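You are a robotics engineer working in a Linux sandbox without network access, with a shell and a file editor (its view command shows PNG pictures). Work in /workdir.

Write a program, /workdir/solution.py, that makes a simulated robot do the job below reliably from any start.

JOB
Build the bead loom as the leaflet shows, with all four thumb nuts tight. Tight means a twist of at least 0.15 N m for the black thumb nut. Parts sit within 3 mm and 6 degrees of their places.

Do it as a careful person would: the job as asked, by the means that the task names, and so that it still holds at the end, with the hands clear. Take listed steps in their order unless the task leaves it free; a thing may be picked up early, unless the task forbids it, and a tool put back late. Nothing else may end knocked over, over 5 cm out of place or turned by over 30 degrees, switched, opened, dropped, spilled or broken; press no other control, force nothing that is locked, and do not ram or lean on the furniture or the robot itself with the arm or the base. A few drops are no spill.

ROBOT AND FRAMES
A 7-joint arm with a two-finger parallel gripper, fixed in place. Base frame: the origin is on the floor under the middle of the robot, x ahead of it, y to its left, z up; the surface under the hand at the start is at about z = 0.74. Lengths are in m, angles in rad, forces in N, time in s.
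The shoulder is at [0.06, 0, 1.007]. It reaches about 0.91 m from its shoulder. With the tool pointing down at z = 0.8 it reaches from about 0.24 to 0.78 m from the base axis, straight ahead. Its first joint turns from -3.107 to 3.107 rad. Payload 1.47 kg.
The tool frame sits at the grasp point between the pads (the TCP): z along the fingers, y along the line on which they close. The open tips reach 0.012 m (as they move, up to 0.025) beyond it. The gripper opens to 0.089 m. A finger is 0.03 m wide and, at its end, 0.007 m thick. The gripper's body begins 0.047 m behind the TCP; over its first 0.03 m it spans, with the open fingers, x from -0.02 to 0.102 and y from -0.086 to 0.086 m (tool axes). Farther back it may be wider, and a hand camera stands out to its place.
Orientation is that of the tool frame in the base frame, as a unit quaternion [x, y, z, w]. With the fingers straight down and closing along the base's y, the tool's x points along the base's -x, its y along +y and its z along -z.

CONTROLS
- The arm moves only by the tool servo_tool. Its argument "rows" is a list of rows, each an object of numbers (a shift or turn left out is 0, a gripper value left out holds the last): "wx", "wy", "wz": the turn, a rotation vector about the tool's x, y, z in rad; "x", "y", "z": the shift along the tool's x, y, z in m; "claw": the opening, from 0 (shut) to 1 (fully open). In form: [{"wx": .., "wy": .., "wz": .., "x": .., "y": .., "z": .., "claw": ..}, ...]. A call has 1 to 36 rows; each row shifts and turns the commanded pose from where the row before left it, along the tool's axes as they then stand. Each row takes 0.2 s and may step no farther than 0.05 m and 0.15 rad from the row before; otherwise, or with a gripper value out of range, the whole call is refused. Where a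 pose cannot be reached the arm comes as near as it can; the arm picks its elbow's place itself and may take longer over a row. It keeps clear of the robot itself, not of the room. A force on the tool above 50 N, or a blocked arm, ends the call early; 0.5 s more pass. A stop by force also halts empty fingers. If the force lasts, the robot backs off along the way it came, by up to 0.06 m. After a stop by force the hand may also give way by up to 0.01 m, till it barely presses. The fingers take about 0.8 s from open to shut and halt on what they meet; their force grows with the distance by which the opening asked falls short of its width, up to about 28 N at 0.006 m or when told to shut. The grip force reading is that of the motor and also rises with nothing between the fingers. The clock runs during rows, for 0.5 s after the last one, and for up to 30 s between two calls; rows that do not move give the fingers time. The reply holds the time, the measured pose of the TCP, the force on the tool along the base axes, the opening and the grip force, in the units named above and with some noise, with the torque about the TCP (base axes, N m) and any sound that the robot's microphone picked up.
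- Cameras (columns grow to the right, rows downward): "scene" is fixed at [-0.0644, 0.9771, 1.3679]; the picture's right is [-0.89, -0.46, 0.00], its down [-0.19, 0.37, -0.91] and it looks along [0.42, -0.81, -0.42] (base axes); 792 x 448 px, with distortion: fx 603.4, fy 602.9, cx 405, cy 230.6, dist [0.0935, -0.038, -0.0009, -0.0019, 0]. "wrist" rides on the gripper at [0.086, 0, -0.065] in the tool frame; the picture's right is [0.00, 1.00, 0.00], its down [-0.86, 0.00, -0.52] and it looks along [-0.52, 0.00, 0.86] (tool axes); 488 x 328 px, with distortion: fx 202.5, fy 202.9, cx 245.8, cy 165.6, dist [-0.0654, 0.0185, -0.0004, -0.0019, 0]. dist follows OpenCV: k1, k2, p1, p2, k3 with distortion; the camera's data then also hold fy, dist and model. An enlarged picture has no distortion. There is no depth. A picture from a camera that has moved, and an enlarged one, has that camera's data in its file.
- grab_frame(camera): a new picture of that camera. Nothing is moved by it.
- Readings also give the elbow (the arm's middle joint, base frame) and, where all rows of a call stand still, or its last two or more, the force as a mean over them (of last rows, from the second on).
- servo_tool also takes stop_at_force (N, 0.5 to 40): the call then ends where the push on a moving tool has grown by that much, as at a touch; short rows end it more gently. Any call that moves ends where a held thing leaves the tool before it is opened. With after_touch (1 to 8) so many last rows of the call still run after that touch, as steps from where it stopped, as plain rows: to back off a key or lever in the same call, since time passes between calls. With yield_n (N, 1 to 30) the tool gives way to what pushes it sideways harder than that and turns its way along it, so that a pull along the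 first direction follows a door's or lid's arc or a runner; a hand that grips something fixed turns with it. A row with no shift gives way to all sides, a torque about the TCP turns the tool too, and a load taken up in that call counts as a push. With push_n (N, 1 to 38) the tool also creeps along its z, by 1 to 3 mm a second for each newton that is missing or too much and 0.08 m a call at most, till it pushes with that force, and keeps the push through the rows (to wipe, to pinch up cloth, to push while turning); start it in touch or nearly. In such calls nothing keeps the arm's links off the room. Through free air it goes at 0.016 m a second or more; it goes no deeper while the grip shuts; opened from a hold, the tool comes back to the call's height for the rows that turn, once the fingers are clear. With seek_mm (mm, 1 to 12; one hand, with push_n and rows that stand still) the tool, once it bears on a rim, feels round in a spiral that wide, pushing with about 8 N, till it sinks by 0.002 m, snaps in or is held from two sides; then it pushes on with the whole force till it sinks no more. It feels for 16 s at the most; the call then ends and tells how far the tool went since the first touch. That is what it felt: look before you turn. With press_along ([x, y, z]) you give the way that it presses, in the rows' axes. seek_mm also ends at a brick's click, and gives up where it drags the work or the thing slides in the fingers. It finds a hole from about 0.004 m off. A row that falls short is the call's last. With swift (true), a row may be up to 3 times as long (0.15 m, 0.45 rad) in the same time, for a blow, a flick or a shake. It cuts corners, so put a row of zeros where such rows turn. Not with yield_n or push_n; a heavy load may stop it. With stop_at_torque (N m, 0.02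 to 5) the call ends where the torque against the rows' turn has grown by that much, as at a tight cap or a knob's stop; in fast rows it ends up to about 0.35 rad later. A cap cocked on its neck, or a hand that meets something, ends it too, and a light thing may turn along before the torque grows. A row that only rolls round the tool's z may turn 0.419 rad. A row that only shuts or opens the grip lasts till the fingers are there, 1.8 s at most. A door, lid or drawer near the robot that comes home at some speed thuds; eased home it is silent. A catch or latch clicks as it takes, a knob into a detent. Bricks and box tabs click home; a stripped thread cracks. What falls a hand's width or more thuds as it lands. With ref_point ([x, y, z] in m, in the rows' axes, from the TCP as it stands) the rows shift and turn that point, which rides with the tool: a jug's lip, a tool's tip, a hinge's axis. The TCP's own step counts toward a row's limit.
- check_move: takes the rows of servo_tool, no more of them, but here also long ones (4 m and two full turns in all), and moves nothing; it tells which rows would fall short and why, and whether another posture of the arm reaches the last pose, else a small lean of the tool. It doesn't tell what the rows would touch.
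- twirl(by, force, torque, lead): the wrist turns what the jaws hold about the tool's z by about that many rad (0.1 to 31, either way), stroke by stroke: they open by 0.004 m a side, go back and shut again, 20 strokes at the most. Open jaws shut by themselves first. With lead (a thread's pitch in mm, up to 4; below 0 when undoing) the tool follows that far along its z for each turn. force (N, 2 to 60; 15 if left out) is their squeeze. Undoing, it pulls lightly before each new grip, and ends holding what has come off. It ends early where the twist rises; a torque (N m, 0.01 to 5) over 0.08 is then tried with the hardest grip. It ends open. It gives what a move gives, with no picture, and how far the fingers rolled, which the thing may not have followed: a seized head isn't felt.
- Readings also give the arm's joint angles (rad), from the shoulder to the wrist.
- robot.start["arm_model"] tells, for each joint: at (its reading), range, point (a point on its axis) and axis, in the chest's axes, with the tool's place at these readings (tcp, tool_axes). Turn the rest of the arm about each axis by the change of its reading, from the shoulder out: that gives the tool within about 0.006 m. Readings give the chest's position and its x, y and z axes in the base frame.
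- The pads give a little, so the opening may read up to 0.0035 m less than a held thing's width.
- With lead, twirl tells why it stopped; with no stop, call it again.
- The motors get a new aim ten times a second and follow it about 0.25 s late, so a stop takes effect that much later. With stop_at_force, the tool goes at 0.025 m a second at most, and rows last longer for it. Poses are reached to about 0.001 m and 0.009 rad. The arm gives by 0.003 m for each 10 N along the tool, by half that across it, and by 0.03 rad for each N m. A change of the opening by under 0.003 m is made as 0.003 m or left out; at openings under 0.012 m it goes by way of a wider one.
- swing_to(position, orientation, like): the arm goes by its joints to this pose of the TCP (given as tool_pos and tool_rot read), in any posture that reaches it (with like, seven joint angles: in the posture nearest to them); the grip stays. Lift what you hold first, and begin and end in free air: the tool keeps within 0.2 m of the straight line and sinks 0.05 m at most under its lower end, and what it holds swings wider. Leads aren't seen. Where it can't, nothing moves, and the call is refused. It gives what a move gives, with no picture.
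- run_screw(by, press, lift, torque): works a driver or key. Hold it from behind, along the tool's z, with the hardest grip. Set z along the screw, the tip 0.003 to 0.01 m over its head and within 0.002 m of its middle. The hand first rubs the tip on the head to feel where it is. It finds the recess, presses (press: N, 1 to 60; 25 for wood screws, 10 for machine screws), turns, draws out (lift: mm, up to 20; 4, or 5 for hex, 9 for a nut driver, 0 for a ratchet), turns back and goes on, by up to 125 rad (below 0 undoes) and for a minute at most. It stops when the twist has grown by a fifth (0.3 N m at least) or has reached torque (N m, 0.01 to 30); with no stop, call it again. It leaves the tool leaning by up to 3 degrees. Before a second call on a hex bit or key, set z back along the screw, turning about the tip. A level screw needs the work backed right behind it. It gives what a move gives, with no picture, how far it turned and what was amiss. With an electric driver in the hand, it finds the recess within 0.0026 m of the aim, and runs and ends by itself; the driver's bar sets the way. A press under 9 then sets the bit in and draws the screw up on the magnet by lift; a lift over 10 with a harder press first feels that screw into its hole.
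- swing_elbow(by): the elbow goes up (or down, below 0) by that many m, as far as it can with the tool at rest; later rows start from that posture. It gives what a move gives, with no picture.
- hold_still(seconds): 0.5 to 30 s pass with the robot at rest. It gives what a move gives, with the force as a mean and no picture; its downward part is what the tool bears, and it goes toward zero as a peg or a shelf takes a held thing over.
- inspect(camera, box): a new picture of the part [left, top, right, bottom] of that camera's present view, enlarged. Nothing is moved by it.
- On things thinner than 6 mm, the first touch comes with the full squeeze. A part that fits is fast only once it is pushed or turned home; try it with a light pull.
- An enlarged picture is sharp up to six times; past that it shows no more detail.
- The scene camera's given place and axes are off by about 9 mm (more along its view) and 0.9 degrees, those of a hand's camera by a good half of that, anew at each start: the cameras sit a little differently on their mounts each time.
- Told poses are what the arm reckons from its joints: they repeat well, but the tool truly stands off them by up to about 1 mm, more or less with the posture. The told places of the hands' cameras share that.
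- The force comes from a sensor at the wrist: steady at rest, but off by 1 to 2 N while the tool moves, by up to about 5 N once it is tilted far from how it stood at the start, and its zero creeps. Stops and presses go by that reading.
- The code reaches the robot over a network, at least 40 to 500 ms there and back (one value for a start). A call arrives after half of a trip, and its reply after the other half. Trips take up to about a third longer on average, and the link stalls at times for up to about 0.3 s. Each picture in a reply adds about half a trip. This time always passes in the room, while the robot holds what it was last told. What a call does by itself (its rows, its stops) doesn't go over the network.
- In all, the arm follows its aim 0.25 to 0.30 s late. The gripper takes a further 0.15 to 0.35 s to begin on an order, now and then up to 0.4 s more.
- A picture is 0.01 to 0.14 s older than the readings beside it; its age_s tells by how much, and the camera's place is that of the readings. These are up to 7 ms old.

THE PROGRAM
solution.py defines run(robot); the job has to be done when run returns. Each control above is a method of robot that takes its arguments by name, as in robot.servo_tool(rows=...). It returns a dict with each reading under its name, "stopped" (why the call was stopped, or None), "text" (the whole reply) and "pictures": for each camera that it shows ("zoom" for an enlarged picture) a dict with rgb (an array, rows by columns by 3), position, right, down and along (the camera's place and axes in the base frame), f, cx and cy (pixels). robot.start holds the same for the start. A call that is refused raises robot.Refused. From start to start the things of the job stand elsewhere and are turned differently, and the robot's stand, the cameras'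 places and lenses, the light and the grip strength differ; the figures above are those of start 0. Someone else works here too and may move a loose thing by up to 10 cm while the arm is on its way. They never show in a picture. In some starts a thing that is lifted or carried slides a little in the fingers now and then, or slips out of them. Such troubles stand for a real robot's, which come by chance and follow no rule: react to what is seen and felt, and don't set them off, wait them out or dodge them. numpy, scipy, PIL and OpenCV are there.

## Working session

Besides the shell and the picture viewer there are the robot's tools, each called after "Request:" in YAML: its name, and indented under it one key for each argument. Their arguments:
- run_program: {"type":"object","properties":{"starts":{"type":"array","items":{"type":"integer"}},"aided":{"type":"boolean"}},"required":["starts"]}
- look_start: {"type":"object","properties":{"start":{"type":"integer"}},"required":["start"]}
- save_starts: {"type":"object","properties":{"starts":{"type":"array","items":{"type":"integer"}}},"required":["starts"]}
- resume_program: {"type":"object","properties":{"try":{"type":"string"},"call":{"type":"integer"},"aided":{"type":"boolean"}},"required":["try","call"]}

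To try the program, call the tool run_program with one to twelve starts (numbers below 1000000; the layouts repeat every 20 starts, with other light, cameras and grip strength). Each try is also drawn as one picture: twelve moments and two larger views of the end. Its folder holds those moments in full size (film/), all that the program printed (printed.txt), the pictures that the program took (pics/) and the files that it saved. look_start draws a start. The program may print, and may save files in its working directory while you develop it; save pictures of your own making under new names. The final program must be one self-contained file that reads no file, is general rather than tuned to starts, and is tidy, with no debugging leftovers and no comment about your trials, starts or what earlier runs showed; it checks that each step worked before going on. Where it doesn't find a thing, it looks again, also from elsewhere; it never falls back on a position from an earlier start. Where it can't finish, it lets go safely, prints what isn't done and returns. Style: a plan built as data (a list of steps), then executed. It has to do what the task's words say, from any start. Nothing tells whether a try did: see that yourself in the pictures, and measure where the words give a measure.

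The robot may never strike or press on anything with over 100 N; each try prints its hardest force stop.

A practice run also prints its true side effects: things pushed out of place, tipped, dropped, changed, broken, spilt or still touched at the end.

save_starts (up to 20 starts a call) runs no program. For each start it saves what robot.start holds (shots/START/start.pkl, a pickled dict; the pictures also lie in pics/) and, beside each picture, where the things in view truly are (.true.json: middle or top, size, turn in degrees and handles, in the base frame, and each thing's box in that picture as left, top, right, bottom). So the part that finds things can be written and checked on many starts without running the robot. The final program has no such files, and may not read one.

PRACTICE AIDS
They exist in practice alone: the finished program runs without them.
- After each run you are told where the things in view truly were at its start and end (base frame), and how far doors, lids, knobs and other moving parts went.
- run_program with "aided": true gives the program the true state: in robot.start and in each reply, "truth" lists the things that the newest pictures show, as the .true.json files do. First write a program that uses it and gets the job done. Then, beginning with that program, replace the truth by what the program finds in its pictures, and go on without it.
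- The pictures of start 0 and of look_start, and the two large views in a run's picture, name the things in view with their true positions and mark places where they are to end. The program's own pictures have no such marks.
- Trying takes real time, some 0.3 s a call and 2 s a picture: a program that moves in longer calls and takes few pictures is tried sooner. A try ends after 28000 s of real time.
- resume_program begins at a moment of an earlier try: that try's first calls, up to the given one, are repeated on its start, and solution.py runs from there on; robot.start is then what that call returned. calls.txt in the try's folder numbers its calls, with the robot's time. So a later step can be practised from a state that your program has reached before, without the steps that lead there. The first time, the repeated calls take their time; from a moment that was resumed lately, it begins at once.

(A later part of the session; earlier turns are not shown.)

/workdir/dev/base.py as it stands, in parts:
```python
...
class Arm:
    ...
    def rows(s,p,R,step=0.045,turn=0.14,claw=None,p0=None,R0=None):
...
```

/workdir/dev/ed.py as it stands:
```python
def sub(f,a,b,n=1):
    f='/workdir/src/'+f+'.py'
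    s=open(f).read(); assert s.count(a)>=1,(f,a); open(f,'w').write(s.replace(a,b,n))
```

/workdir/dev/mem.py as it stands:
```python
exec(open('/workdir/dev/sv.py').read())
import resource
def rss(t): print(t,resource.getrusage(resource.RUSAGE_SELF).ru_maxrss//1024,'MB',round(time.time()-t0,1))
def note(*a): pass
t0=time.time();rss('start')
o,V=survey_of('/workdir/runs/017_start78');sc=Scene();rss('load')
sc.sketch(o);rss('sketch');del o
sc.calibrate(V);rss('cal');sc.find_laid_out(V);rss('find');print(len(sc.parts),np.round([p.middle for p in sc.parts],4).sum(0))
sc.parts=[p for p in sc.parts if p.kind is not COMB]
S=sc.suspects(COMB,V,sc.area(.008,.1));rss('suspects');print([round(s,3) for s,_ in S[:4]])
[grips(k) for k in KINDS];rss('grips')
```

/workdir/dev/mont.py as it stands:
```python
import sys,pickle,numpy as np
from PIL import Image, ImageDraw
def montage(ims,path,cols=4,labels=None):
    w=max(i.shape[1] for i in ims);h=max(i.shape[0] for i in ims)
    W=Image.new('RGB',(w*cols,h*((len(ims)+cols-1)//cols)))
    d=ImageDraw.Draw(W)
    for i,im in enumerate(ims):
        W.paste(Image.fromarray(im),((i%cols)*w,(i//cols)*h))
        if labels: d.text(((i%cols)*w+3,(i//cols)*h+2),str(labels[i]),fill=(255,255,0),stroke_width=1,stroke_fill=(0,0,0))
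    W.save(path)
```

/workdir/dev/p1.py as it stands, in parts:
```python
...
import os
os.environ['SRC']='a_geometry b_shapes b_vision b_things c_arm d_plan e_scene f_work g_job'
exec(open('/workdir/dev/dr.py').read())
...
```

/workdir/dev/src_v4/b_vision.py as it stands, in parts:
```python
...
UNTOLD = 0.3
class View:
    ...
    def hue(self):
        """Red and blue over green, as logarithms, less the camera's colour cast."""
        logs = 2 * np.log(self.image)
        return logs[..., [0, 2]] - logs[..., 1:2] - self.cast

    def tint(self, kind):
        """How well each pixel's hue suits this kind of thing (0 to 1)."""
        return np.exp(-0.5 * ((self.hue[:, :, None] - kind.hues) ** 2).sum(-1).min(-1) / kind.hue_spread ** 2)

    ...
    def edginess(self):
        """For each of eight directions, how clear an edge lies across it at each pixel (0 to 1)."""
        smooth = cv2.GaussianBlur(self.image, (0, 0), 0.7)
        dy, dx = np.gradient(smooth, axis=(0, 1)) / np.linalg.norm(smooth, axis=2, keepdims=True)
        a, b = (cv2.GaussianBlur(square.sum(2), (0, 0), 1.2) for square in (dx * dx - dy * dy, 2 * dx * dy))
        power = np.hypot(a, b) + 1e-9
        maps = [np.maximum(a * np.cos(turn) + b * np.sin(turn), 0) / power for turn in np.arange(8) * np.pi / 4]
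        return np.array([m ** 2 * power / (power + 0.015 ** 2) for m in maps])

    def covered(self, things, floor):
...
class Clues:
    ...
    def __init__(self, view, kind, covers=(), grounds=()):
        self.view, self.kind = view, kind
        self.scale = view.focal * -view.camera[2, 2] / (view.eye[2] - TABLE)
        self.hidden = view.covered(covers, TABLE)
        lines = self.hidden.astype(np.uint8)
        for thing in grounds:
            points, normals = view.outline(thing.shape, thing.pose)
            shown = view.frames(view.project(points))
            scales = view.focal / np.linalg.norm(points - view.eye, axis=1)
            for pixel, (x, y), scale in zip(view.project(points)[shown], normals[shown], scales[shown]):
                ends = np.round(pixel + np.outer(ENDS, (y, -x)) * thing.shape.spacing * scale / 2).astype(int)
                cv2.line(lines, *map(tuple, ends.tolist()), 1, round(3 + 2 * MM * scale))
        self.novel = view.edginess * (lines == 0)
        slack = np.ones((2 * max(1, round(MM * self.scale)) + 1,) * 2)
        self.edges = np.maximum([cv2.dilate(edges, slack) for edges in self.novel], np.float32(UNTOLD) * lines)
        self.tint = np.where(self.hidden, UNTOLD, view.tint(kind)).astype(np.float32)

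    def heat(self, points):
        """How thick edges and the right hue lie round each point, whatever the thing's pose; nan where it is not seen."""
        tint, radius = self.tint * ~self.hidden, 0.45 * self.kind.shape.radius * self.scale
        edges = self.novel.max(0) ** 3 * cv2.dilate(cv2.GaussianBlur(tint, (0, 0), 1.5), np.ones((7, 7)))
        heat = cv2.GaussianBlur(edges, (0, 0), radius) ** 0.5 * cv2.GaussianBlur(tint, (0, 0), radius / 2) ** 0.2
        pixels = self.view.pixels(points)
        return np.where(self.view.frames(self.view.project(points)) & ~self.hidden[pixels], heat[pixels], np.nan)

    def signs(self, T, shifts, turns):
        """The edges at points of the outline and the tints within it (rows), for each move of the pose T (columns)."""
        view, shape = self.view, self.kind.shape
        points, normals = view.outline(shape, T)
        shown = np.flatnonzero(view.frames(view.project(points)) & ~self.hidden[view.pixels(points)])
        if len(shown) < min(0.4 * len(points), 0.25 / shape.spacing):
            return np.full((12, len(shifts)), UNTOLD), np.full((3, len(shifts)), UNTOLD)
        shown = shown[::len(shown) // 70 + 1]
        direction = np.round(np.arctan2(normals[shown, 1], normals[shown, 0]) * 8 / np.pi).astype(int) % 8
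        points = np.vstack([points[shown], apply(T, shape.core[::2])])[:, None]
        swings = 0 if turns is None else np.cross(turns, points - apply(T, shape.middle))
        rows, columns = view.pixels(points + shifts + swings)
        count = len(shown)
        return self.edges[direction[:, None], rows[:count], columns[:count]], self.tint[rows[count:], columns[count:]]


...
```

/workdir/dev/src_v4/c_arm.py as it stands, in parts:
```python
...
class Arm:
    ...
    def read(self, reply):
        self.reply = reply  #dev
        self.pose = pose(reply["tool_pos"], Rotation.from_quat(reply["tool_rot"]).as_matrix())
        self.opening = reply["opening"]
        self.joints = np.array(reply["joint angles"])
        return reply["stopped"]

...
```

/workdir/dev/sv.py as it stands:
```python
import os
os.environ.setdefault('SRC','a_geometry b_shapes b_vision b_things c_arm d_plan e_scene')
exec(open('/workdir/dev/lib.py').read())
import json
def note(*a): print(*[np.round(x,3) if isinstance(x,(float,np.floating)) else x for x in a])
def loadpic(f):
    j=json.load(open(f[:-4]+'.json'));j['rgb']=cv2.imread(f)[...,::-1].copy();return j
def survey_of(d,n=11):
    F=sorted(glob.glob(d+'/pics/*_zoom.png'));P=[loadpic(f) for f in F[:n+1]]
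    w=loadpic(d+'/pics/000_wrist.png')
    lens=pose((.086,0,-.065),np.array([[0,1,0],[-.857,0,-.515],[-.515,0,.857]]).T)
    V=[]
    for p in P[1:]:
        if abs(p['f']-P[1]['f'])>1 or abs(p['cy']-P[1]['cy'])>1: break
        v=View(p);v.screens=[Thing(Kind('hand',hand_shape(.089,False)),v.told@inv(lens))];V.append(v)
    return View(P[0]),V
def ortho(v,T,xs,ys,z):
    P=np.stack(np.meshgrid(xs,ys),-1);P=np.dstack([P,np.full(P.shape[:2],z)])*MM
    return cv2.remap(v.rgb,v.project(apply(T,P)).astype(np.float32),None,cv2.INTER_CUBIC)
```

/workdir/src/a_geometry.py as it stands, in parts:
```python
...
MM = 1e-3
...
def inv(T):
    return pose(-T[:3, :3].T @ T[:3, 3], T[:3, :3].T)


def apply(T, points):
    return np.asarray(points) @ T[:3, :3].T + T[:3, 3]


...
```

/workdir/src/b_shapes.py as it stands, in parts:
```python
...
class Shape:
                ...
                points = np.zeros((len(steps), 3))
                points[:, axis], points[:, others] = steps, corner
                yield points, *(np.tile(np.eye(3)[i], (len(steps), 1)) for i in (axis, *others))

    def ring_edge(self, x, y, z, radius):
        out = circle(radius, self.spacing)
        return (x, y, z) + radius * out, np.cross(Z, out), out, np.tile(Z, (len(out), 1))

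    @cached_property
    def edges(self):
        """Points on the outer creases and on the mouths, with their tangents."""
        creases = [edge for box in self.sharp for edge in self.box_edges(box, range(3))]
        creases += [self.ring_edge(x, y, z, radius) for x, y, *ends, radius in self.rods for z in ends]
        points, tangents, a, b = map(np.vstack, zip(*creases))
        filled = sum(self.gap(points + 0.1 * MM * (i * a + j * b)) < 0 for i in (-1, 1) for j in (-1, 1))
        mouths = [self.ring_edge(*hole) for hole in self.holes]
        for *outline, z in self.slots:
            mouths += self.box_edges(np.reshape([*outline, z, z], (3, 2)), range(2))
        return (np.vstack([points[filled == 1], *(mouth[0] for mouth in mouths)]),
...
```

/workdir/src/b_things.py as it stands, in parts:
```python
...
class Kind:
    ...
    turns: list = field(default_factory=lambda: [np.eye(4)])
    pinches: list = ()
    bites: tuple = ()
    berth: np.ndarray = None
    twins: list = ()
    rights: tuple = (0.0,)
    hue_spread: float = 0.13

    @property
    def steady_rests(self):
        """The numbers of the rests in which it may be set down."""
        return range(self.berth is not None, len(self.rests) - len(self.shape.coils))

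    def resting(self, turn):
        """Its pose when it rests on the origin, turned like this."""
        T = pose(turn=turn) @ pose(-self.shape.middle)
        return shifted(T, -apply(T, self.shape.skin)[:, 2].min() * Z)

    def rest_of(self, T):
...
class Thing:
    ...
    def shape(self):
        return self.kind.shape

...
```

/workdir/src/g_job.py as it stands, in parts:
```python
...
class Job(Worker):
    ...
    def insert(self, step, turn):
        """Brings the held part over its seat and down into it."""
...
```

```bash
cd /workdir; cat > /tmp/e2.py <<'E'
exec(open('dev/ed.py').read())
sub('b_vision','''how clear an edge lies across it at each pixel (0 to 1)."""''','''how clear an edge lies across it at each pixel (0 to 255)."""''')
sub('b_vision','''        maps = [np.maximum(a * np.cos(turn) + b * np.sin(turn), 0) / power for turn in np.arange(8) * np.pi / 4]
        return np.array([m ** 2 * power / (power + 0.015 ** 2) for m in maps])
''','''        maps = (np.maximum(a * np.cos(turn) + b * np.sin(turn), 0) / power for turn in np.arange(8) * np.pi / 4)
        return np.array([np.uint8(255 * m ** 2 * power / (power + 0.015 ** 2) + 0.5) for m in maps])
''')
sub('b_vision','''        self.novel = view.edginess * (lines == 0)
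        slack = np.ones((2 * max(1, round(MM * self.scale)) + 1,) * 2)
        self.edges = np.maximum([cv2.dilate(edges, slack) for edges in self.novel], np.float32(UNTOLD) * lines)
''','''        novel = view.edginess * (lines == 0)
        slack = np.ones((2 * max(1, round(MM * self.scale)) + 1,) * 2)
        self.clearest = novel.max(0)
        self.edges = np.maximum([cv2.dilate(edges, slack) for edges in novel], round(255 * UNTOLD) * lines)
''')
sub('b_vision','''edges = self.novel.max(0) ** 3 *''','''edges = (self.clearest / 255) ** 3 *''')
sub('b_vision','''        return self.edges[direction[:, None], rows[:count], columns[:count]], self.tint[rows[count:], columns[count:]]''',
'''        edges = self.edges[direction[:, None], rows[:count], columns[:count]] / 255
        return edges, self.tint[rows[count:], columns[count:]]''')
sub('b_vision','''        return np.exp(-0.5 * ((self.hue[:, :, None] - kind.hues) ** 2).sum(-1).min(-1) / kind.hue_spread ** 2)''',
'''        red, blue = self.hue.transpose(2, 0, 1)
        nearest = np.min([(red - r) ** 2 + (blue - b) ** 2 for r, b in kind.hues], axis=0)
        return np.exp(-0.5 * nearest / kind.hue_spread ** 2)''')
E
python /tmp/e2.py; export OMP_NUM_THREADS=1 OPENBLAS_NUM_THREADS=1; python dev/mem.py
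```

```text
start 85 MB 0.0
load 124 MB 0.1
sketch 157 MB 8.9
cal 167 MB 14.9
find 203 MB 26.2
16 [ 6.28   6.161 12.192]
suspects 204 MB 32.2
[np.float64(0.618), np.float64(0.59), np.float64(0.421), np.float64(0.383)]
grips 428 MB 36.0
```

```bash
cd /workdir; cat > /tmp/e3.py <<'E'
exec(open('dev/ed.py').read())
sub('d_plan','''    @cached_property
    def skin(self):
        return apply(inv(self.pose), self.kind.shape.skin)''','''    @property
    def skin(self):
        return apply(inv(self.pose), self.kind.shape.skin)''')
E
python /tmp/e3.py; export OMP_NUM_THREADS=1 OPENBLAS_NUM_THREADS=1; python dev/mem.py | tail -2; cat dev/lg.py; sed -n '/== comb 2/,/== pin 1/p' runs/017_start78/log.txt | grep -v "relocate\|   bed" | cut -c1-210
```

```text
[np.float64(0.618), np.float64(0.59), np.float64(0.421), np.float64(0.383)]
grips 204 MB 38.7
# log with picture numbers: python dev/lg.py RUNDIR 'step' [lines]
import sys,re
L=open(sys.argv[1]+'/log.txt').read().split('\n')
i=[k for k,l in enumerate(L) if l.startswith('== '+sys.argv[2])][int(sys.argv[4]) if len(sys.argv)>4 else 0]
for l in L[i:i+int(sys.argv[3]) if len(sys.argv)>3 else i+30]: print(l[:170])
== comb 2 907.4
089   move True rest 1 0 cost 0.5 10.8 1.1 width 0.008 0.022 0.016
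089   seen 0.85 [-0.33  0.42 -0.01] polar [-1.17 -0.34  1.28] joints [ 0.64  0.56 -0.01  1.85 -1.25  1.39  2.39]
090   grip 8.1 error [ 0.14 -0.34 -0.24] [0.2, 0.6, 1.8]
090   DROP 4 12
090   MISHAP the comb is not in the fingers [0.59 0.24 0.87] 937.7
090   suspect comb 0.757 [662.27 139.08 762.15] 0.729
093   adopt comb 0.729 [662.22 139.07 762.15] up [0.85 0.   0.52] red 0.0
096   tug [-0.02  0.    0.  ] [ 0.23  0.61  0.79  0.   -0.    0.26]
096   suspect comb 0.831 [663.   139.16 761.97] 0.739
099   adopt comb 0.739 [663.03 139.15 762.09] up [-0.86 -0.    0.52] red 0.0
102   tug [-0.02  0.    0.  ] [ 0.23  0.61  0.79  0.   -0.    0.26]
102   suspect comb 0.813 [663.62 139.51 761.52] 0.743
105   adopt comb 0.743 [663.69 139.16 761.79] up [-0.86 -0.    0.51] red 0.0
108   tug [-0.02  0.01  0.  ] [ 0.23  0.62  0.79  0.   -0.    0.79]
108   suspect comb 0.806 [664.78 139.11 748.81] 0.624
111   adopt comb 0.624 [664.84 138.87 749.5 ] up [-1.    0.    0.04] red 0.0
114   move False rest 2 2 cost 1.9 1.8 1.1 width 0.058 0.072 0.066
114   seen 0.90 [ 0.05  0.18 -1.06] polar [-0.04 -0.02 -0.45] joints [ 0.09  0.53  0.16  1.69 -0.15  0.91 -0.35]
115   grip 58.0 error [-0.92  0.51 -0.01] [0.1, 0.7, 2.3]
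115   held 0.88 best 0.88 [-0.41 -1.17 -0.35] [ 0.16  1.05 -0.18]
115   set down [-0.21 -0.62 -0.6 ]
115   suspect comb 0.836 [615.34  99.75 748.68] 0.846
118   adopt comb 0.846 [615.13  99.7  748.4 ] up [-1.  0.  0.] red 0.0
121   move False rest 2 1 cost 2.2 2.3 14.3 width 0.058 0.072 0.066
121   seen 0.86 [ 0.22 -0.06 -0.14] polar [0.02 0.17 0.17] joints [ 0.27  0.66 -0.15  1.45  0.12  1.22  0.09]
122   grip 58.0 error [ 0.53  0.01 -0.85] [0.1, 0.7, 1.9]
122   held 0.98 best 0.98 [-2.17 -0.77  0.76] [-0.21 -0.33 -0.31]
122   set down [ 0.67  0.9  -1.31]
122   suspect comb 0.652 [155.89 541.37 789.04] 0.491
125   adopt comb 0.491 [156.06 541.43 789.38] up [ 0.  1. -0.] red 0.0
128   move False rest 1 1 cost 0.5 0.0 0.2 width 0.008 0.022 0.016
128   seen 0.82 [-0.36 -0.02  0.03] polar [ 0.   -0.   -0.18] joints [ 1.38  0.33  0.01  1.94 -0.01  0.88 -0.17]
129   grip 8.1 error [-0.11 -0.72 -0.34] [0.3, 0.9, 1.9]
129   held 0.99 best 0.99 [-1.58 -0.29  0.71] [ 0.02 -2.3  -0.12]
129   set down [1.35 0.66 1.27]
129   suspect comb 0.581 [616.74 101.9  788.94] 0.547
132   adopt comb 0.547 [616.95 101.66 789.16] up [ 0.  1. -0.] red 0.0
135   move True rest 1 0 cost 1.3 9.0 2.2 width 0.008 0.022 0.016
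135   seen 0.79 [-0.12  0.38 -0.  ] polar [-1.01 -0.3   1.28] joints [ 0.58  0.52 -0.01  1.87 -1.15  1.23  2.33]
136   grip 8.1 error [0.75 0.54 0.27] [0.5, 0.6, 2.0]
136   held 0.96 best 0.96 [ 2.1   0.02 -0.49] [0.1  0.93 0.41]
137   held 0.88 best 0.88 [ 0.21 -0.2  -0.31] [-0.06  0.33  0.15]
138   above [-1.85 -0.36  0.68]
138   way in 19.3 None [0.6, 0.4, 2.2]
138   bear 4.0 8.9 [0.6, 0.6, 2.4] True
138   bear 10 8.9 [0.8, 0.1, 2.6] True
138   seek 8.3 None 1388.6
138   bear 3.0 8.3 [0.7, -0.5, 3.0] True
138   STOP the arm fell short [0.51 0.36 0.82] [ 0.7   1.27  0.03  0.44 -0.11  2.01 -0.15] 0.008 [1.3, 1.4, 0.5]
138   MISHAP the arm fell short [0.51 0.36 0.82] 1391.9
138 UNFINISHED comb 2: the arm fell short
138   STOP the arm fell short [0.51 0.35 0.85] [ 0.7   1.26  0.01  0.4  -0.1   2.06 -0.16] 0.008 [0.2, 0.6, 1.8]
== pin 1 1393.4
```

```bash
cd /workdir; for s in 80 83 89; do echo "#### $s"; grep -E "^==|tug|adopt (comb|pin|roller)|MISHAP" runs/017_start$s/log.txt | sed -n '/== roller 1/,$p' | cut -c1-130 | grep -v "== thumb\|nut"; done | head -120
```

```text
#### 80
== roller 1 477.3
053   MISHAP the roller is not in the fingers [0.53 0.01 0.83] 506.1
056   adopt roller 0.481 [550.01 126.57 767.57] up [-1. -0. -0.] red 0.0
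== roller 2 583.3
064   tug None None
067   adopt roller 0.48 [549.96 126.41 767.46] up [-1. -0. -0.] red 0.0
070   tug [-0.01 -0.02  0.  ] [ 0.25  0.5   0.8   0.   -0.    0.25]
073   adopt roller 0.517 [545.4  120.06 767.42] up [-1.  0. -0.] red 0.0
076   tug [-0.02  0.    0.  ] [ 0.24  0.5   0.8   0.   -0.    0.26]
079   adopt roller 0.518 [544.57 119.42 767.37] up [-1. -0.  0.] red 0.0
082   tug [-0.02  0.    0.  ] [ 0.24  0.49  0.8   0.   -0.    0.26]
085   adopt roller 0.521 [541.24 119.75 767.37] up [-1.  0. -0.] red 0.0
== comb 1 1024.5
106   MISHAP the comb is not in the fingers [ 0.54 -0.    0.86] 1051.7
109   adopt comb 0.528 [543.4   78.86 760.89] up [-1.    0.01 -0.02] red 0.0
== comb 2 1137.0
117   tug [-0.01  0.02  0.  ] [ 0.17  0.49  0.79  0.   -0.   -2.07]
120   adopt comb 0.569 [543.94  80.75 761.14] up [-1.  0. -0.] red 0.0
123   tug [-0.01  0.02  0.  ] [ 0.17  0.49  0.79  0.   -0.   -2.07]
126   adopt comb 0.545 [544.29  80.68 761.11] up [-1.    0.01 -0.02] red 0.0
129   tug [-0.01  0.02  0.  ] [ 0.17  0.49  0.79  0.   -0.   -2.07]
132   adopt comb 0.563 [544.34  80.92 761.06] up [-1.    0.01 -0.02] red 0.0
135   tug [-0.01  0.02  0.  ] [ 0.17  0.49  0.79  0.   -0.   -2.07]
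138   adopt comb 0.559 [544.35  80.96 761.1 ] up [-1.    0.01 -0.02] red 0.0
141   tug [-0.01  0.02  0.  ] [ 0.17  0.49  0.79  0.   -0.   -2.07]
144   adopt comb 0.567 [544.48  81.12 761.16] up [-1.    0.01 -0.02] red 0.0
147   tug [-0.01  0.02  0.  ] [ 0.18  0.49  0.79  0.   -0.   -2.07]
150   adopt comb 0.569 [544.48  81.21 760.93] up [-1.  0. -0.] red 0.0
153   tug [-0.01  0.02  0.  ] [ 0.18  0.49  0.79  0.   -0.   -2.07]
156   adopt comb 0.563 [544.56  81.27 760.99] up [-1.    0.01 -0.02] red 0.0
159   tug [-0.01  0.02  0.  ] [ 0.18  0.49  0.79  0.   -0.   -2.07]
162   adopt comb 0.531 [544.52  81.31 761.3 ] up [-1.  0. -0.] red 0.0
== pin 1 1558.2
== pin 2 1597.3
174   adopt comb 0.652 [501.04 160.66 755.71] up [-0.99  0.14 -0.  ] red 0.0
== red reel 1725.4
== white reel 1766.0
188   MISHAP the reel is not in the fingers [ 0.5  -0.21  0.84] 1787.4
== review 1849.7
#### 83
== roller 1 570.6
== roller 2 608.3
095   MISHAP the roller is not in the fingers [0.64 0.26 0.83] 630.6
098   adopt roller 0.609 [588.17 183.3  754.96] up [-1. -0. -0.] red 0.0
== comb 1 938.9
119   MISHAP the comb is not in the fingers [0.32 0.67 0.86] 959.7
122   adopt comb 0.412 [325.92 655.44 785.65] up [-0.  0.  1.] red 0.0
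188   adopt pin 0.135 [328.38 666.66 774.05] up [-0.  0.  1.] red 0.0
188   adopt pin 0.124 [243.37 522.81 743.86] up [-1.  0. -0.] red 0.0
== comb 2 1336.1
194   MISHAP the comb is not in the fingers [0.63 0.34 0.86] 1358.8
197   adopt comb 0.588 [672.2  368.64 757.41] up [-1.    0.04  0.08] red 0.0
201   MISHAP the hand met something on its way to the comb [0.67 0.37 0.76] 1415.2
204   tug [0.01 0.01 0.  ] [ 0.54  0.71  0.78 -0.   -0.25  0.52]
207   adopt comb 0.624 [674.62 370.29 753.48] up [-0.97  0.2  -0.11] red 0.0
210   tug [0.02 0.   0.  ] [ 0.54  0.72  0.78  0.   -0.25  0.52]
213   adopt comb 0.565 [683.16 371.57 752.32] up [-0.98  0.16 -0.09] red 0.0
216   tug [0.02 0.   0.  ] [ 0.54  0.72  0.78  0.   -0.25  0.26]
219   adopt comb 0.541 [690.84 372.94 751.75] up [-0.99  0.15 -0.08] red 0.0
222   tug [-0.    0.02  0.  ] [ 0.54  0.73  0.78 -0.   -0.25  2.09]
225   adopt comb 0.537 [687.46 378.89 751.21] up [-0.99  0.14 -0.08] red 0.0
228   tug [ 0.01 -0.01  0.  ] [ 0.54  0.73  0.78  0.   -0.25  1.29]
231   adopt comb 0.61 [701.42 367.94 751.94] up [-0.99  0.15 -0.05] red 0.0
234   tug [-0.01  0.02  0.  ] [ 0.53  0.73  0.78 -0.   -0.25  1.57]
237   adopt comb 0.488 [691.23 380.78 750.84] up [-0.99  0.14 -0.09] red 0.0
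== pin 1 1810.2
== pin 2 1844.9
245   tug None None
308   adopt pin 0.15 [368.45 648.79 749.09] up [-1.   -0.06  0.02] red 0.0
308   tug None None
326   adopt pin 0.219 [773.7  233.63 776.55] up [-0.1  -0.02  1.  ] red 0.0
338   MISHAP the pin is not in the fingers [0.73 0.3  0.86] 2330.8
341   adopt pin 0.332 [741.32 290.62 748.23] up [-1. -0.  0.] red 0.0
344   tug None None
347   adopt pin 0.329 [741.23 290.56 747.96] up [-1.    0.05  0.02] red 0.0
350   tug None None
353   adopt pin 0.316 [741.35 290.68 748.21] up [-1. -0. -0.] red 0.0
356   tug None None
359   adopt pin 0.383 [741.45 290.61 748.26] up [-1. -0. -0.] red 0.0
362   tug None None
365   adopt pin 0.398 [741.38 290.61 748.3 ] up [-1. -0. -0.] red 0.0
368   tug None None
371   adopt pin 0.379 [741.34 290.61 747.94] up [-0.99  0.12  0.02] red 0.0
== red reel 2486.7
== white reel 2522.2
380   MISHAP the reel is not in the fingers [0.62 0.39 0.84] 2543.6
== review 2756.5
#### 89
== roller 1 670.3
== roller 2 714.4
== comb 1 1195.1
103   MISHAP the comb is not in the fingers [0.34 0.61 0.86] 1216.6
112   adopt comb 0.538 [283.3  533.69 766.37] up [-0.88  0.14 -0.45] red 0.0
== comb 2 1335.4
120   tug [-0.02  0.    0.  ] [ 1.18  0.58  0.8   0.   -0.   -2.07]
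123   adopt comb 0.519 [266.87 535.41 761.42] up [-0.95  0.08 -0.32] red 0.0
129   tug [-0.02  0.    0.  ] [ 1.21  0.57  0.79  0.   -0.    1.31]
132   adopt comb 0.544 [250.53 529.06 757.93] up [-0.95  0.   -0.32] red 0.0
135   tug [-0.02  0.    0.  ] [ 1.23  0.56  0.79  0.   -0.    1.31]
138   adopt comb 0.579 [234.86 528.75 757.69] up [-0.94 -0.   -0.34] red 0.0
141   tug [-0.02  0.01  0.  ] [ 1.26  0.56  0.79  0.   -0.    1.83]
144   adopt comb 0.668 [229.87 531.26 749.29] up [-1.   -0.   -0.02] red 0.0
147   tug [-0.02  0.01  0.  ] [ 1.27  0.56  0.78  0.   -0.    1.83]
150   adopt comb 0.742 [212.66 541.45 749.  ] up [-1.  0. -0.] red 0.0
154   MISHAP the hand met something on its way to the comb [0.21 0.54 0.75] 1671.7
158   MISHAP the hand met something on its way to the comb [0.21 0.54 0.75] 1702.3
162   MISHAP the comb is not in the fingers [0.66 0.13 0.83] 1752.4
== pin 1 1753.9
168   adopt comb 0.592 [639.61 177.85 755.46] up [-1.   -0.03 -0.04] red 0.0
180   MISHAP the pin is not in the fingers [0.41 0.56 0.86] 1884.5
183   adopt pin 0.429 [401.95 593.66 753.28] up [-0.91  0.21  0.35] red 0.0
== pin 2 1954.4
192   MISHAP the pin is not in the fingers [0.78 0.2  0.86] 1974.4
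201   adopt pin 0.398 [812.3  166.56 784.64] up [-0. -0.  1.] red 0.0
== red reel 2121.6
== white reel 2162.2
== review 2212.2
```

```bash
cd /workdir; cat > dev/mm.py <<'E'
# montage over runs: mm.py RUN start:pic start:pic ...
import sys,glob,cv2
sys.path.insert(0,'/workdir/dev')
from mont import montage
F=[];L=[]
for a in sys.argv[2:]:
    s,p=a.split(':')
    for i in p.split(','):
        f=glob.glob(f'/workdir/runs/{sys.argv[1]}_start{s}/v{int(i):03d}_*.jpg')
        if f: F.append(f[0]);L.append(s+' '+f[0].split('/')[-1][:-4])
montage([cv2.imread(f)[...,::-1].copy() for f in F],'/workdir/pics/c.png',3,labels=L)
E
python dev/mm.py 017 80:55,58,108,111 83:196,199,340,343 89:111,114,154 78:92
```

```text
(no output)
```

View /workdir/pics/c.png

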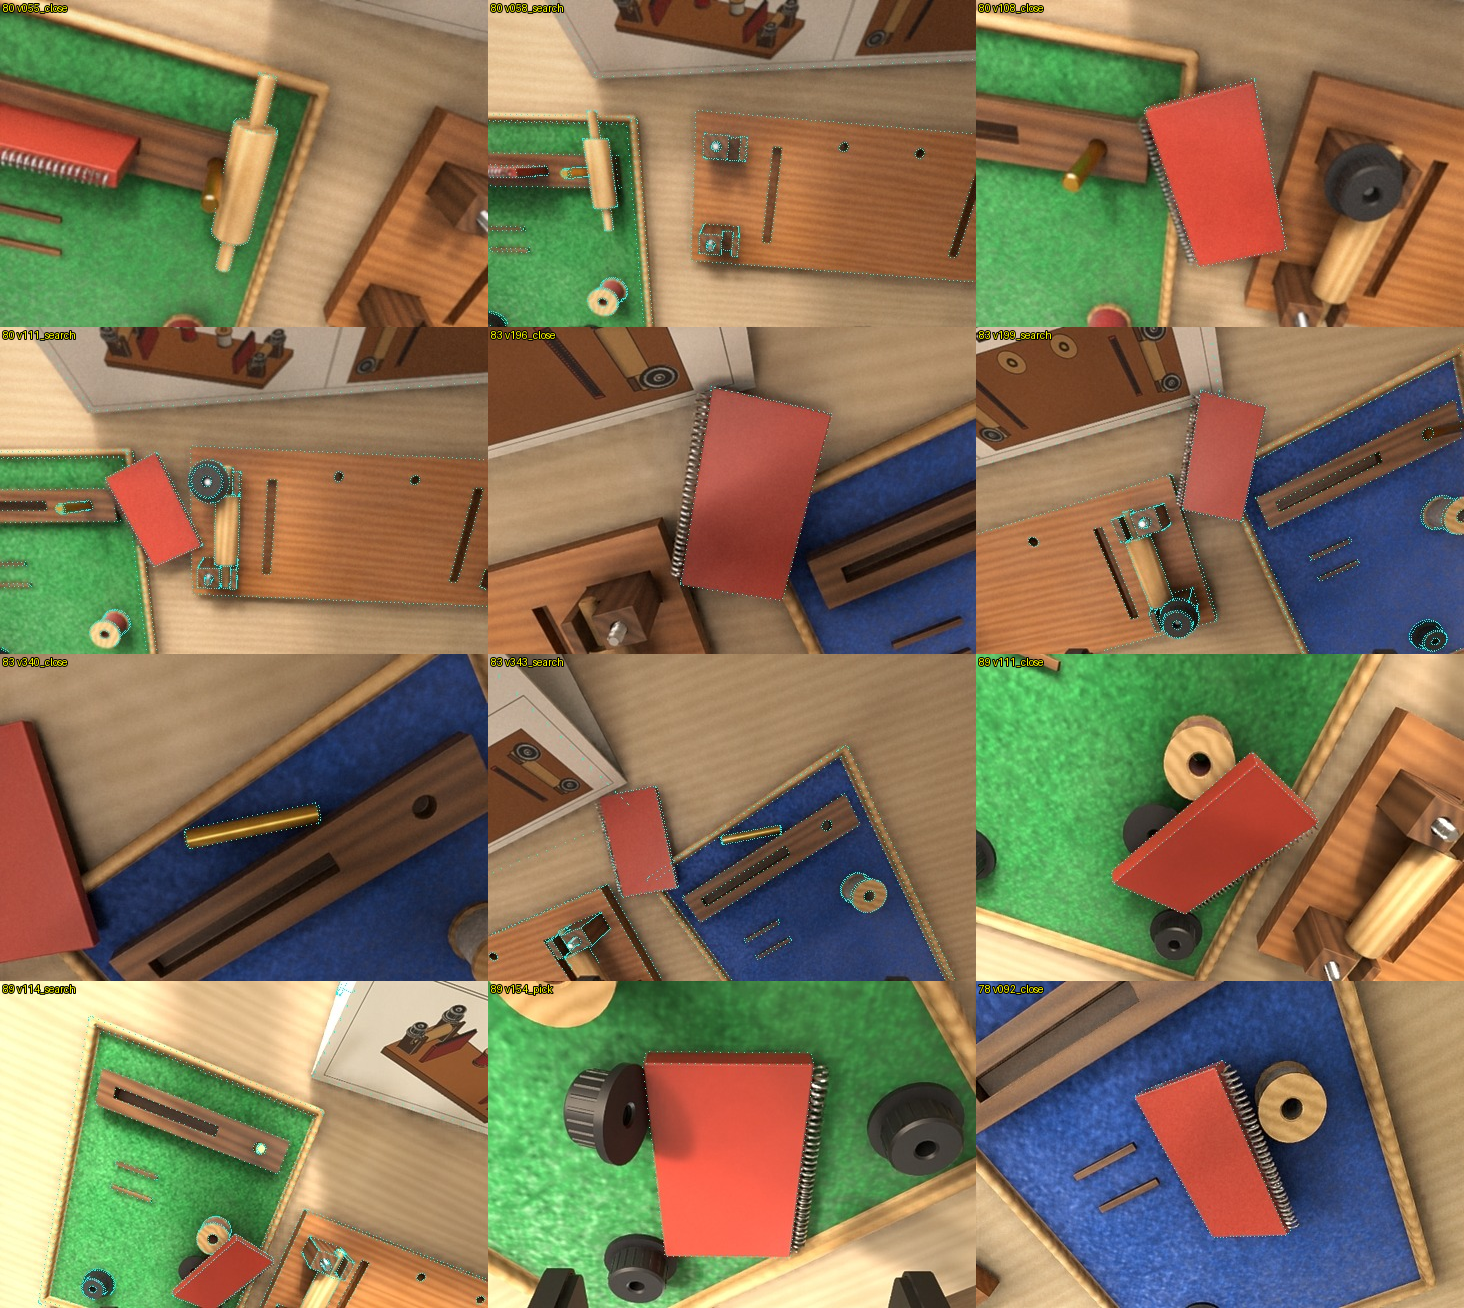

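```bash
cd /workdir; python - <<'E'
import glob,re
for d in sorted(glob.glob('runs/01[34567]_*')):
    try: L=open(d+'/log.txt').read().split('\n')
    except: continue
    grips=sum(' grip ' in l for l in L);out=[]
    for i,l in enumerate(L):
        if 'not in the fingers' in l and 'MISHAP' in l and not any('DROP' in x for x in L[i-3:i]):
            ad=[x for x in L[i:i+14] if 'adopt' in x][:1]
            out.append(re.sub(r'\s+',' ',l.split('MISHAP')[1].replace('is not in the fingers','')+' -> '+(ad[0].split('adopt')[1].split('red')[0] if ad else '')))
    print(d[5:],grips,'grips',len(out));[print('      ',o) for o in out]
E
```

```text
013_start40 10 grips 0
013_start41 15 grips 0
013_start42 15 grips 0
013_start43 15 grips 0
013_start44 5 grips 0
013_start45 15 grips 0
013_start46 16 grips 1
        the post [0.12 0.55 0.84] 217.3 -> post 0.638 [118.5 550.68 767.12] up [ 0. -0. 1.] 
013_start47 16 grips 0
013_start48 19 grips 1
        the post [0.45 0.2 0.85] 247.2 -> post 0.556 [456.81 275.41 774.41] up [-1. 0. -0.] 
013_start49 15 grips 0
013_start50 15 grips 0
013_start51 9 grips 0
014_start52 16 grips 0
014_start53 15 grips 1
        the thumb nut [0.18 0.55 0.75] 509.8 -> thumb nut 0.646 [229.44 506.27 752.84] up [ 0. -0. 1.] 
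014_start54 13 grips 2
        the post [0.33 0.18 0.81] 251.3 -> post 0.455 [326.85 189.76 774.05] up [-0.01 -0. 1. ] 
        the post [0.46 0.18 0.84] 325.5 -> post 0.695 [456.64 322.95 748.14] up [-0. 1. 0.] 
014_start55 16 grips 3
        the thumb nut [0.37 0.34 0.75] 450.4 -> thumb nut 0.635 [366.16 289.96 752.67] up [-0. -0. 1.] 
        the thumb nut [0.47 0.19 0.84] 480.3 -> thumb nut 0.599 [451.5 213.76 752.65] up [-0. -0. 1.] 
        the pin [0.55 0.22 0.86] 1145.8 -> pin 0.495 [549.1 343.3 743.79] up [-1. 0. -0.] 
014_start56 15 grips 0
014_start57 18 grips 1
        the reel [ 0.41 -0.25 0.85] 1253.6 -> reel 0.307 [ 299.18 -256.37 754.45] up [-1. 0. -0.] 
014_start58 25 grips 2
        the comb [0.23 0.69 0.86] 1160.3 -> comb 0.533 [213.15 673.54 760.99] up [-0.99 0.02 0.11] 
        the comb [0.6 0.12 0.86] 1437.9 -> comb 0.613 [594.82 120.27 778.81] up [-0. 0. 1.] 
014_start59 17 grips 0
015_start60 15 grips 0
015_start61 15 grips 0
015_start62 16 grips 0
015_start63 16 grips 0
015_start64 13 grips 0
015_start65 15 grips 0
015_start66 16 grips 0
015_start67 14 grips 0
015_start68 16 grips 0
015_start69 11 grips 0
015_start70 13 grips 0
015_start71 0 grips 0
016_start72 6 grips 0
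016_start73 4 grips 0
016_start74 6 grips 1
        the comb [0.53 0.22 0.85] 143.0 -> comb 0.576 [567.03 213.79 782.47] up [-0. 0. 1.] 
016_start75 4 grips 0
016_start76 5 grips 0
016_start77 7 grips 1
        the post [ 0.41 -0.35 0.84] 168.9 -> post 0.607 [ 413.28 -350.36 768.04] up [-0. -0. 1.] 
017_start78 23 grips 1
        the comb [0.54 0.38 0.86] 1408.7 -> comb 0.31 [537.85 370.54 771.82] up [-0.91 -0. 0.41] 
017_start79 0 grips 0
017_start80 20 grips 0
017_start81 0 grips 0
017_start82 0 grips 0
017_start83 20 grips 0
017_start84 0 grips 0
017_start85 0 grips 0
017_start86 0 grips 0
017_start87 0 grips 0
017_start88 0 grips 0
017_start89 24 grips 0
```

```bash
cd /workdir; grep -h "joints \[" runs/01[4-7]_*/log.txt | grep seen | sed 's/.*joints \[//; s/\]//' | awk '{print $4}' | sort -n | head -12 | tr '\n' ' '; echo; head -60 runs/017_start83/log.txt | grep -v "relocate\|  bed" | cut -c1-130; sed -n '/== comb 1/,/== comb 2/p' runs/017_start83/log.txt | grep "gone\|suspect\|adopt"|cut -c1-130
```

```text
0.64 0.64 0.68 0.69 0.69 0.69 0.69 0.7 0.7 0.7 0.73 0.73 
000 sketch [0.52 0.4  0.49 0.6 ]
000 calibrated 0.817
000 tray 0.701 0.019 0.431
000 tray 0.687 0.031 0.654
000   adopt reel 0.826 [737.83 175.15 759.69] up [-0.  0.  1.] red 0.245
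000   adopt thumb nut 0.727 [166.95 561.94 752.65] up [-0. -0.  1.] red 0.0
000   adopt post 0.683 [600.87 180.82 767.08] up [0. 0. 1.] red 0.0
000   adopt post 0.665 [703.32 127.16 766.89] up [0. 0. 1.] red 0.0
000   adopt thumb nut 0.655 [117.31 611.62 752.58] up [ 0. -0.  1.] red 0.0
000   adopt thumb nut 0.646 [512.69 203.4  747.53] up [-0. -0.  1.] red 0.0
000   adopt thumb nut 0.633 [640.24  97.96 752.46] up [-0. -0.  1.] red 0.0
000   adopt post 0.586 [158.16 652.33 766.95] up [ 0. -0.  1.] red 0.0
000   adopt roller 0.573 [655.12 230.75 755.12] up [-1. -0.  0.] red 0.0
000   adopt reel 0.561 [233.33 546.42 759.65] up [-0.  0.  1.] red 0.673
000   adopt post 0.558 [207.81 602.86 767.02] up [-0.  0.  1.] red 0.0
000   adopt roller 0.449 [208.97 688.84 754.68] up [-1. -0. -0.] red 0.0
000   adopt comb 0.446 [267.99 726.94 775.31] up [0. 0. 1.] red 0.0
000   adopt comb 0.389 [704.91 280.55 775.16] up [0. 0. 1.] red 0.0
000   adopt pin 0.34 [327.97 666.61 773.96] up [-0.  0.  1.] red 0.0
== post 1 61.2
011   suspect pin 0.271 [785.37 230.52 775.25] 0.135
014   suspect pin 0.184 [205.95 682.17 755.63] 0.091
017   suspect pin 0.159 [327.93 666.57 773.85] 0.131
031   suspect pin 0.3 [776.39 233.62 791.32] 0.095
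034   suspect pin 0.131 [372.86 650.92 744.3 ] 0.164
048   suspect pin 0.128 [273.26 553.08 743.19] 0.136
062   adopt pin 0.164 [371.38 651.53 748.25] up [-1. -0.  0.] red 0.0
062   move True rest 0 0 cost 0.6 0.0 0.0 width 0.034 0.048 0.042
062   seen 0.50 [-0.38 -0.58 -0.01] polar [0.   0.   0.54] joints [ 1.5   0.65 -0.21  1.52  0.16  0.98  0.45]
063   grip 33.9 error [-0.3  -0.11  0.35] [0.0, -0.3, 0.3]
063   held 0.95 best 0.95 [-0.16  1.05  0.16] [0.05 0.41 0.02]
064   held 0.95 best 0.95 [ 0.35 -0.2   0.18] [-0.02  0.02  0.02]
065   above [-0.    0.46 -0.19]
065   way in 60.0 None [0.3, -0.3, 0.0]
065   bear 4.0 4.3 [0.0, -0.4, 0.3] True
065   bear 8.0 -0.4 [0.1, -0.5, 0.7] True
065   seated 0.78 free 0.80 [ 0.28 -0.58  1.13]
== post 2 388.2
067   move True rest 0 0 cost 0.4 0.1 0.8 width 0.018 0.032 0.026
067   seen 0.78 [ 0.26 -0.08 -0.16] polar [ 0.   -0.   -0.94] joints [ 1.36  0.8   0.09  1.27 -0.07  1.08 -0.9 ]
068   grip 17.8 error [-0.43 -0.    0.13] [0.0, -0.1, 0.1]
068   held 0.99 best 0.99 [ 1.24 -0.03 -0.06] [-0.01 -0.31 -0.01]
069   held 0.99 best 0.99 [ 0.26 -0.45 -0.07] [-0.05 -0.08  0.01]
070   above [-0.1   0.1  -0.07]
070   way in 60.6 None [0.0, 0.1, -0.1]
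070   bear 4.0 5.2 [-0.2, -0.1, 0.2] True
070   bear 8.0 -0.0 [-0.5, -0.2, 0.8] True
070   seated 0.82 free 0.83 [ 0.55 -0.08  0.34]
== post 3 427.6
072   move True rest 0 0 cost 0.4 0.2 0.8 width 0.018 0.032 0.026
072   seen 0.84 [-0.36  0.13 -0.07] polar [-0.    0.    1.14] joints [ 0.33  0.48 -0.01  1.79 -0.    0.87  1.14]
119 gone pin [0.37 0.65 0.75]
119   suspect comb 0.438 [325.84 655.76 778.93] 0.412
122   adopt comb 0.412 [325.92 655.44 785.65] up [-0.  0.  1.] red 0.0
122   suspect pin 0.173 [366.26 536.56 754.13] 0.052
125   suspect pin 0.13 [327.27 666.46 773.91] 0.135
128   suspect pin 0.117 [369.26 555.88 774.01] 0.124
131   suspect pin 0.093 [161.65 713.72 768.42] 0.096
137 gone pin [0.33 0.67 0.77]
137   suspect pin 0.272 [784.65 231.49 778.91] 0.104
140   suspect pin 0.138 [571.74 372.21 771.35] 0.111
143   suspect pin 0.113 [208.83 489.27 742.95] 0.122
157   suspect pin 0.127 [246.09 526.66 742.16] 0.112
160   suspect pin 0.12 [358.79 691.88 759.13] 0.072
174   suspect pin 0.135 [257.86 537.88 743.26] 0.124
188   adopt pin 0.135 [328.38 666.66 774.05] up [-0.  0.  1.] red 0.0
188   adopt pin 0.124 [243.37 522.81 743.86] up [-1.  0. -0.] red 0.0
```

```bash
cd /workdir; python dev/mm.py 017 83:9,10,11,12,13,14,18,19,20,35,36,37
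```

```text
(no output)
```

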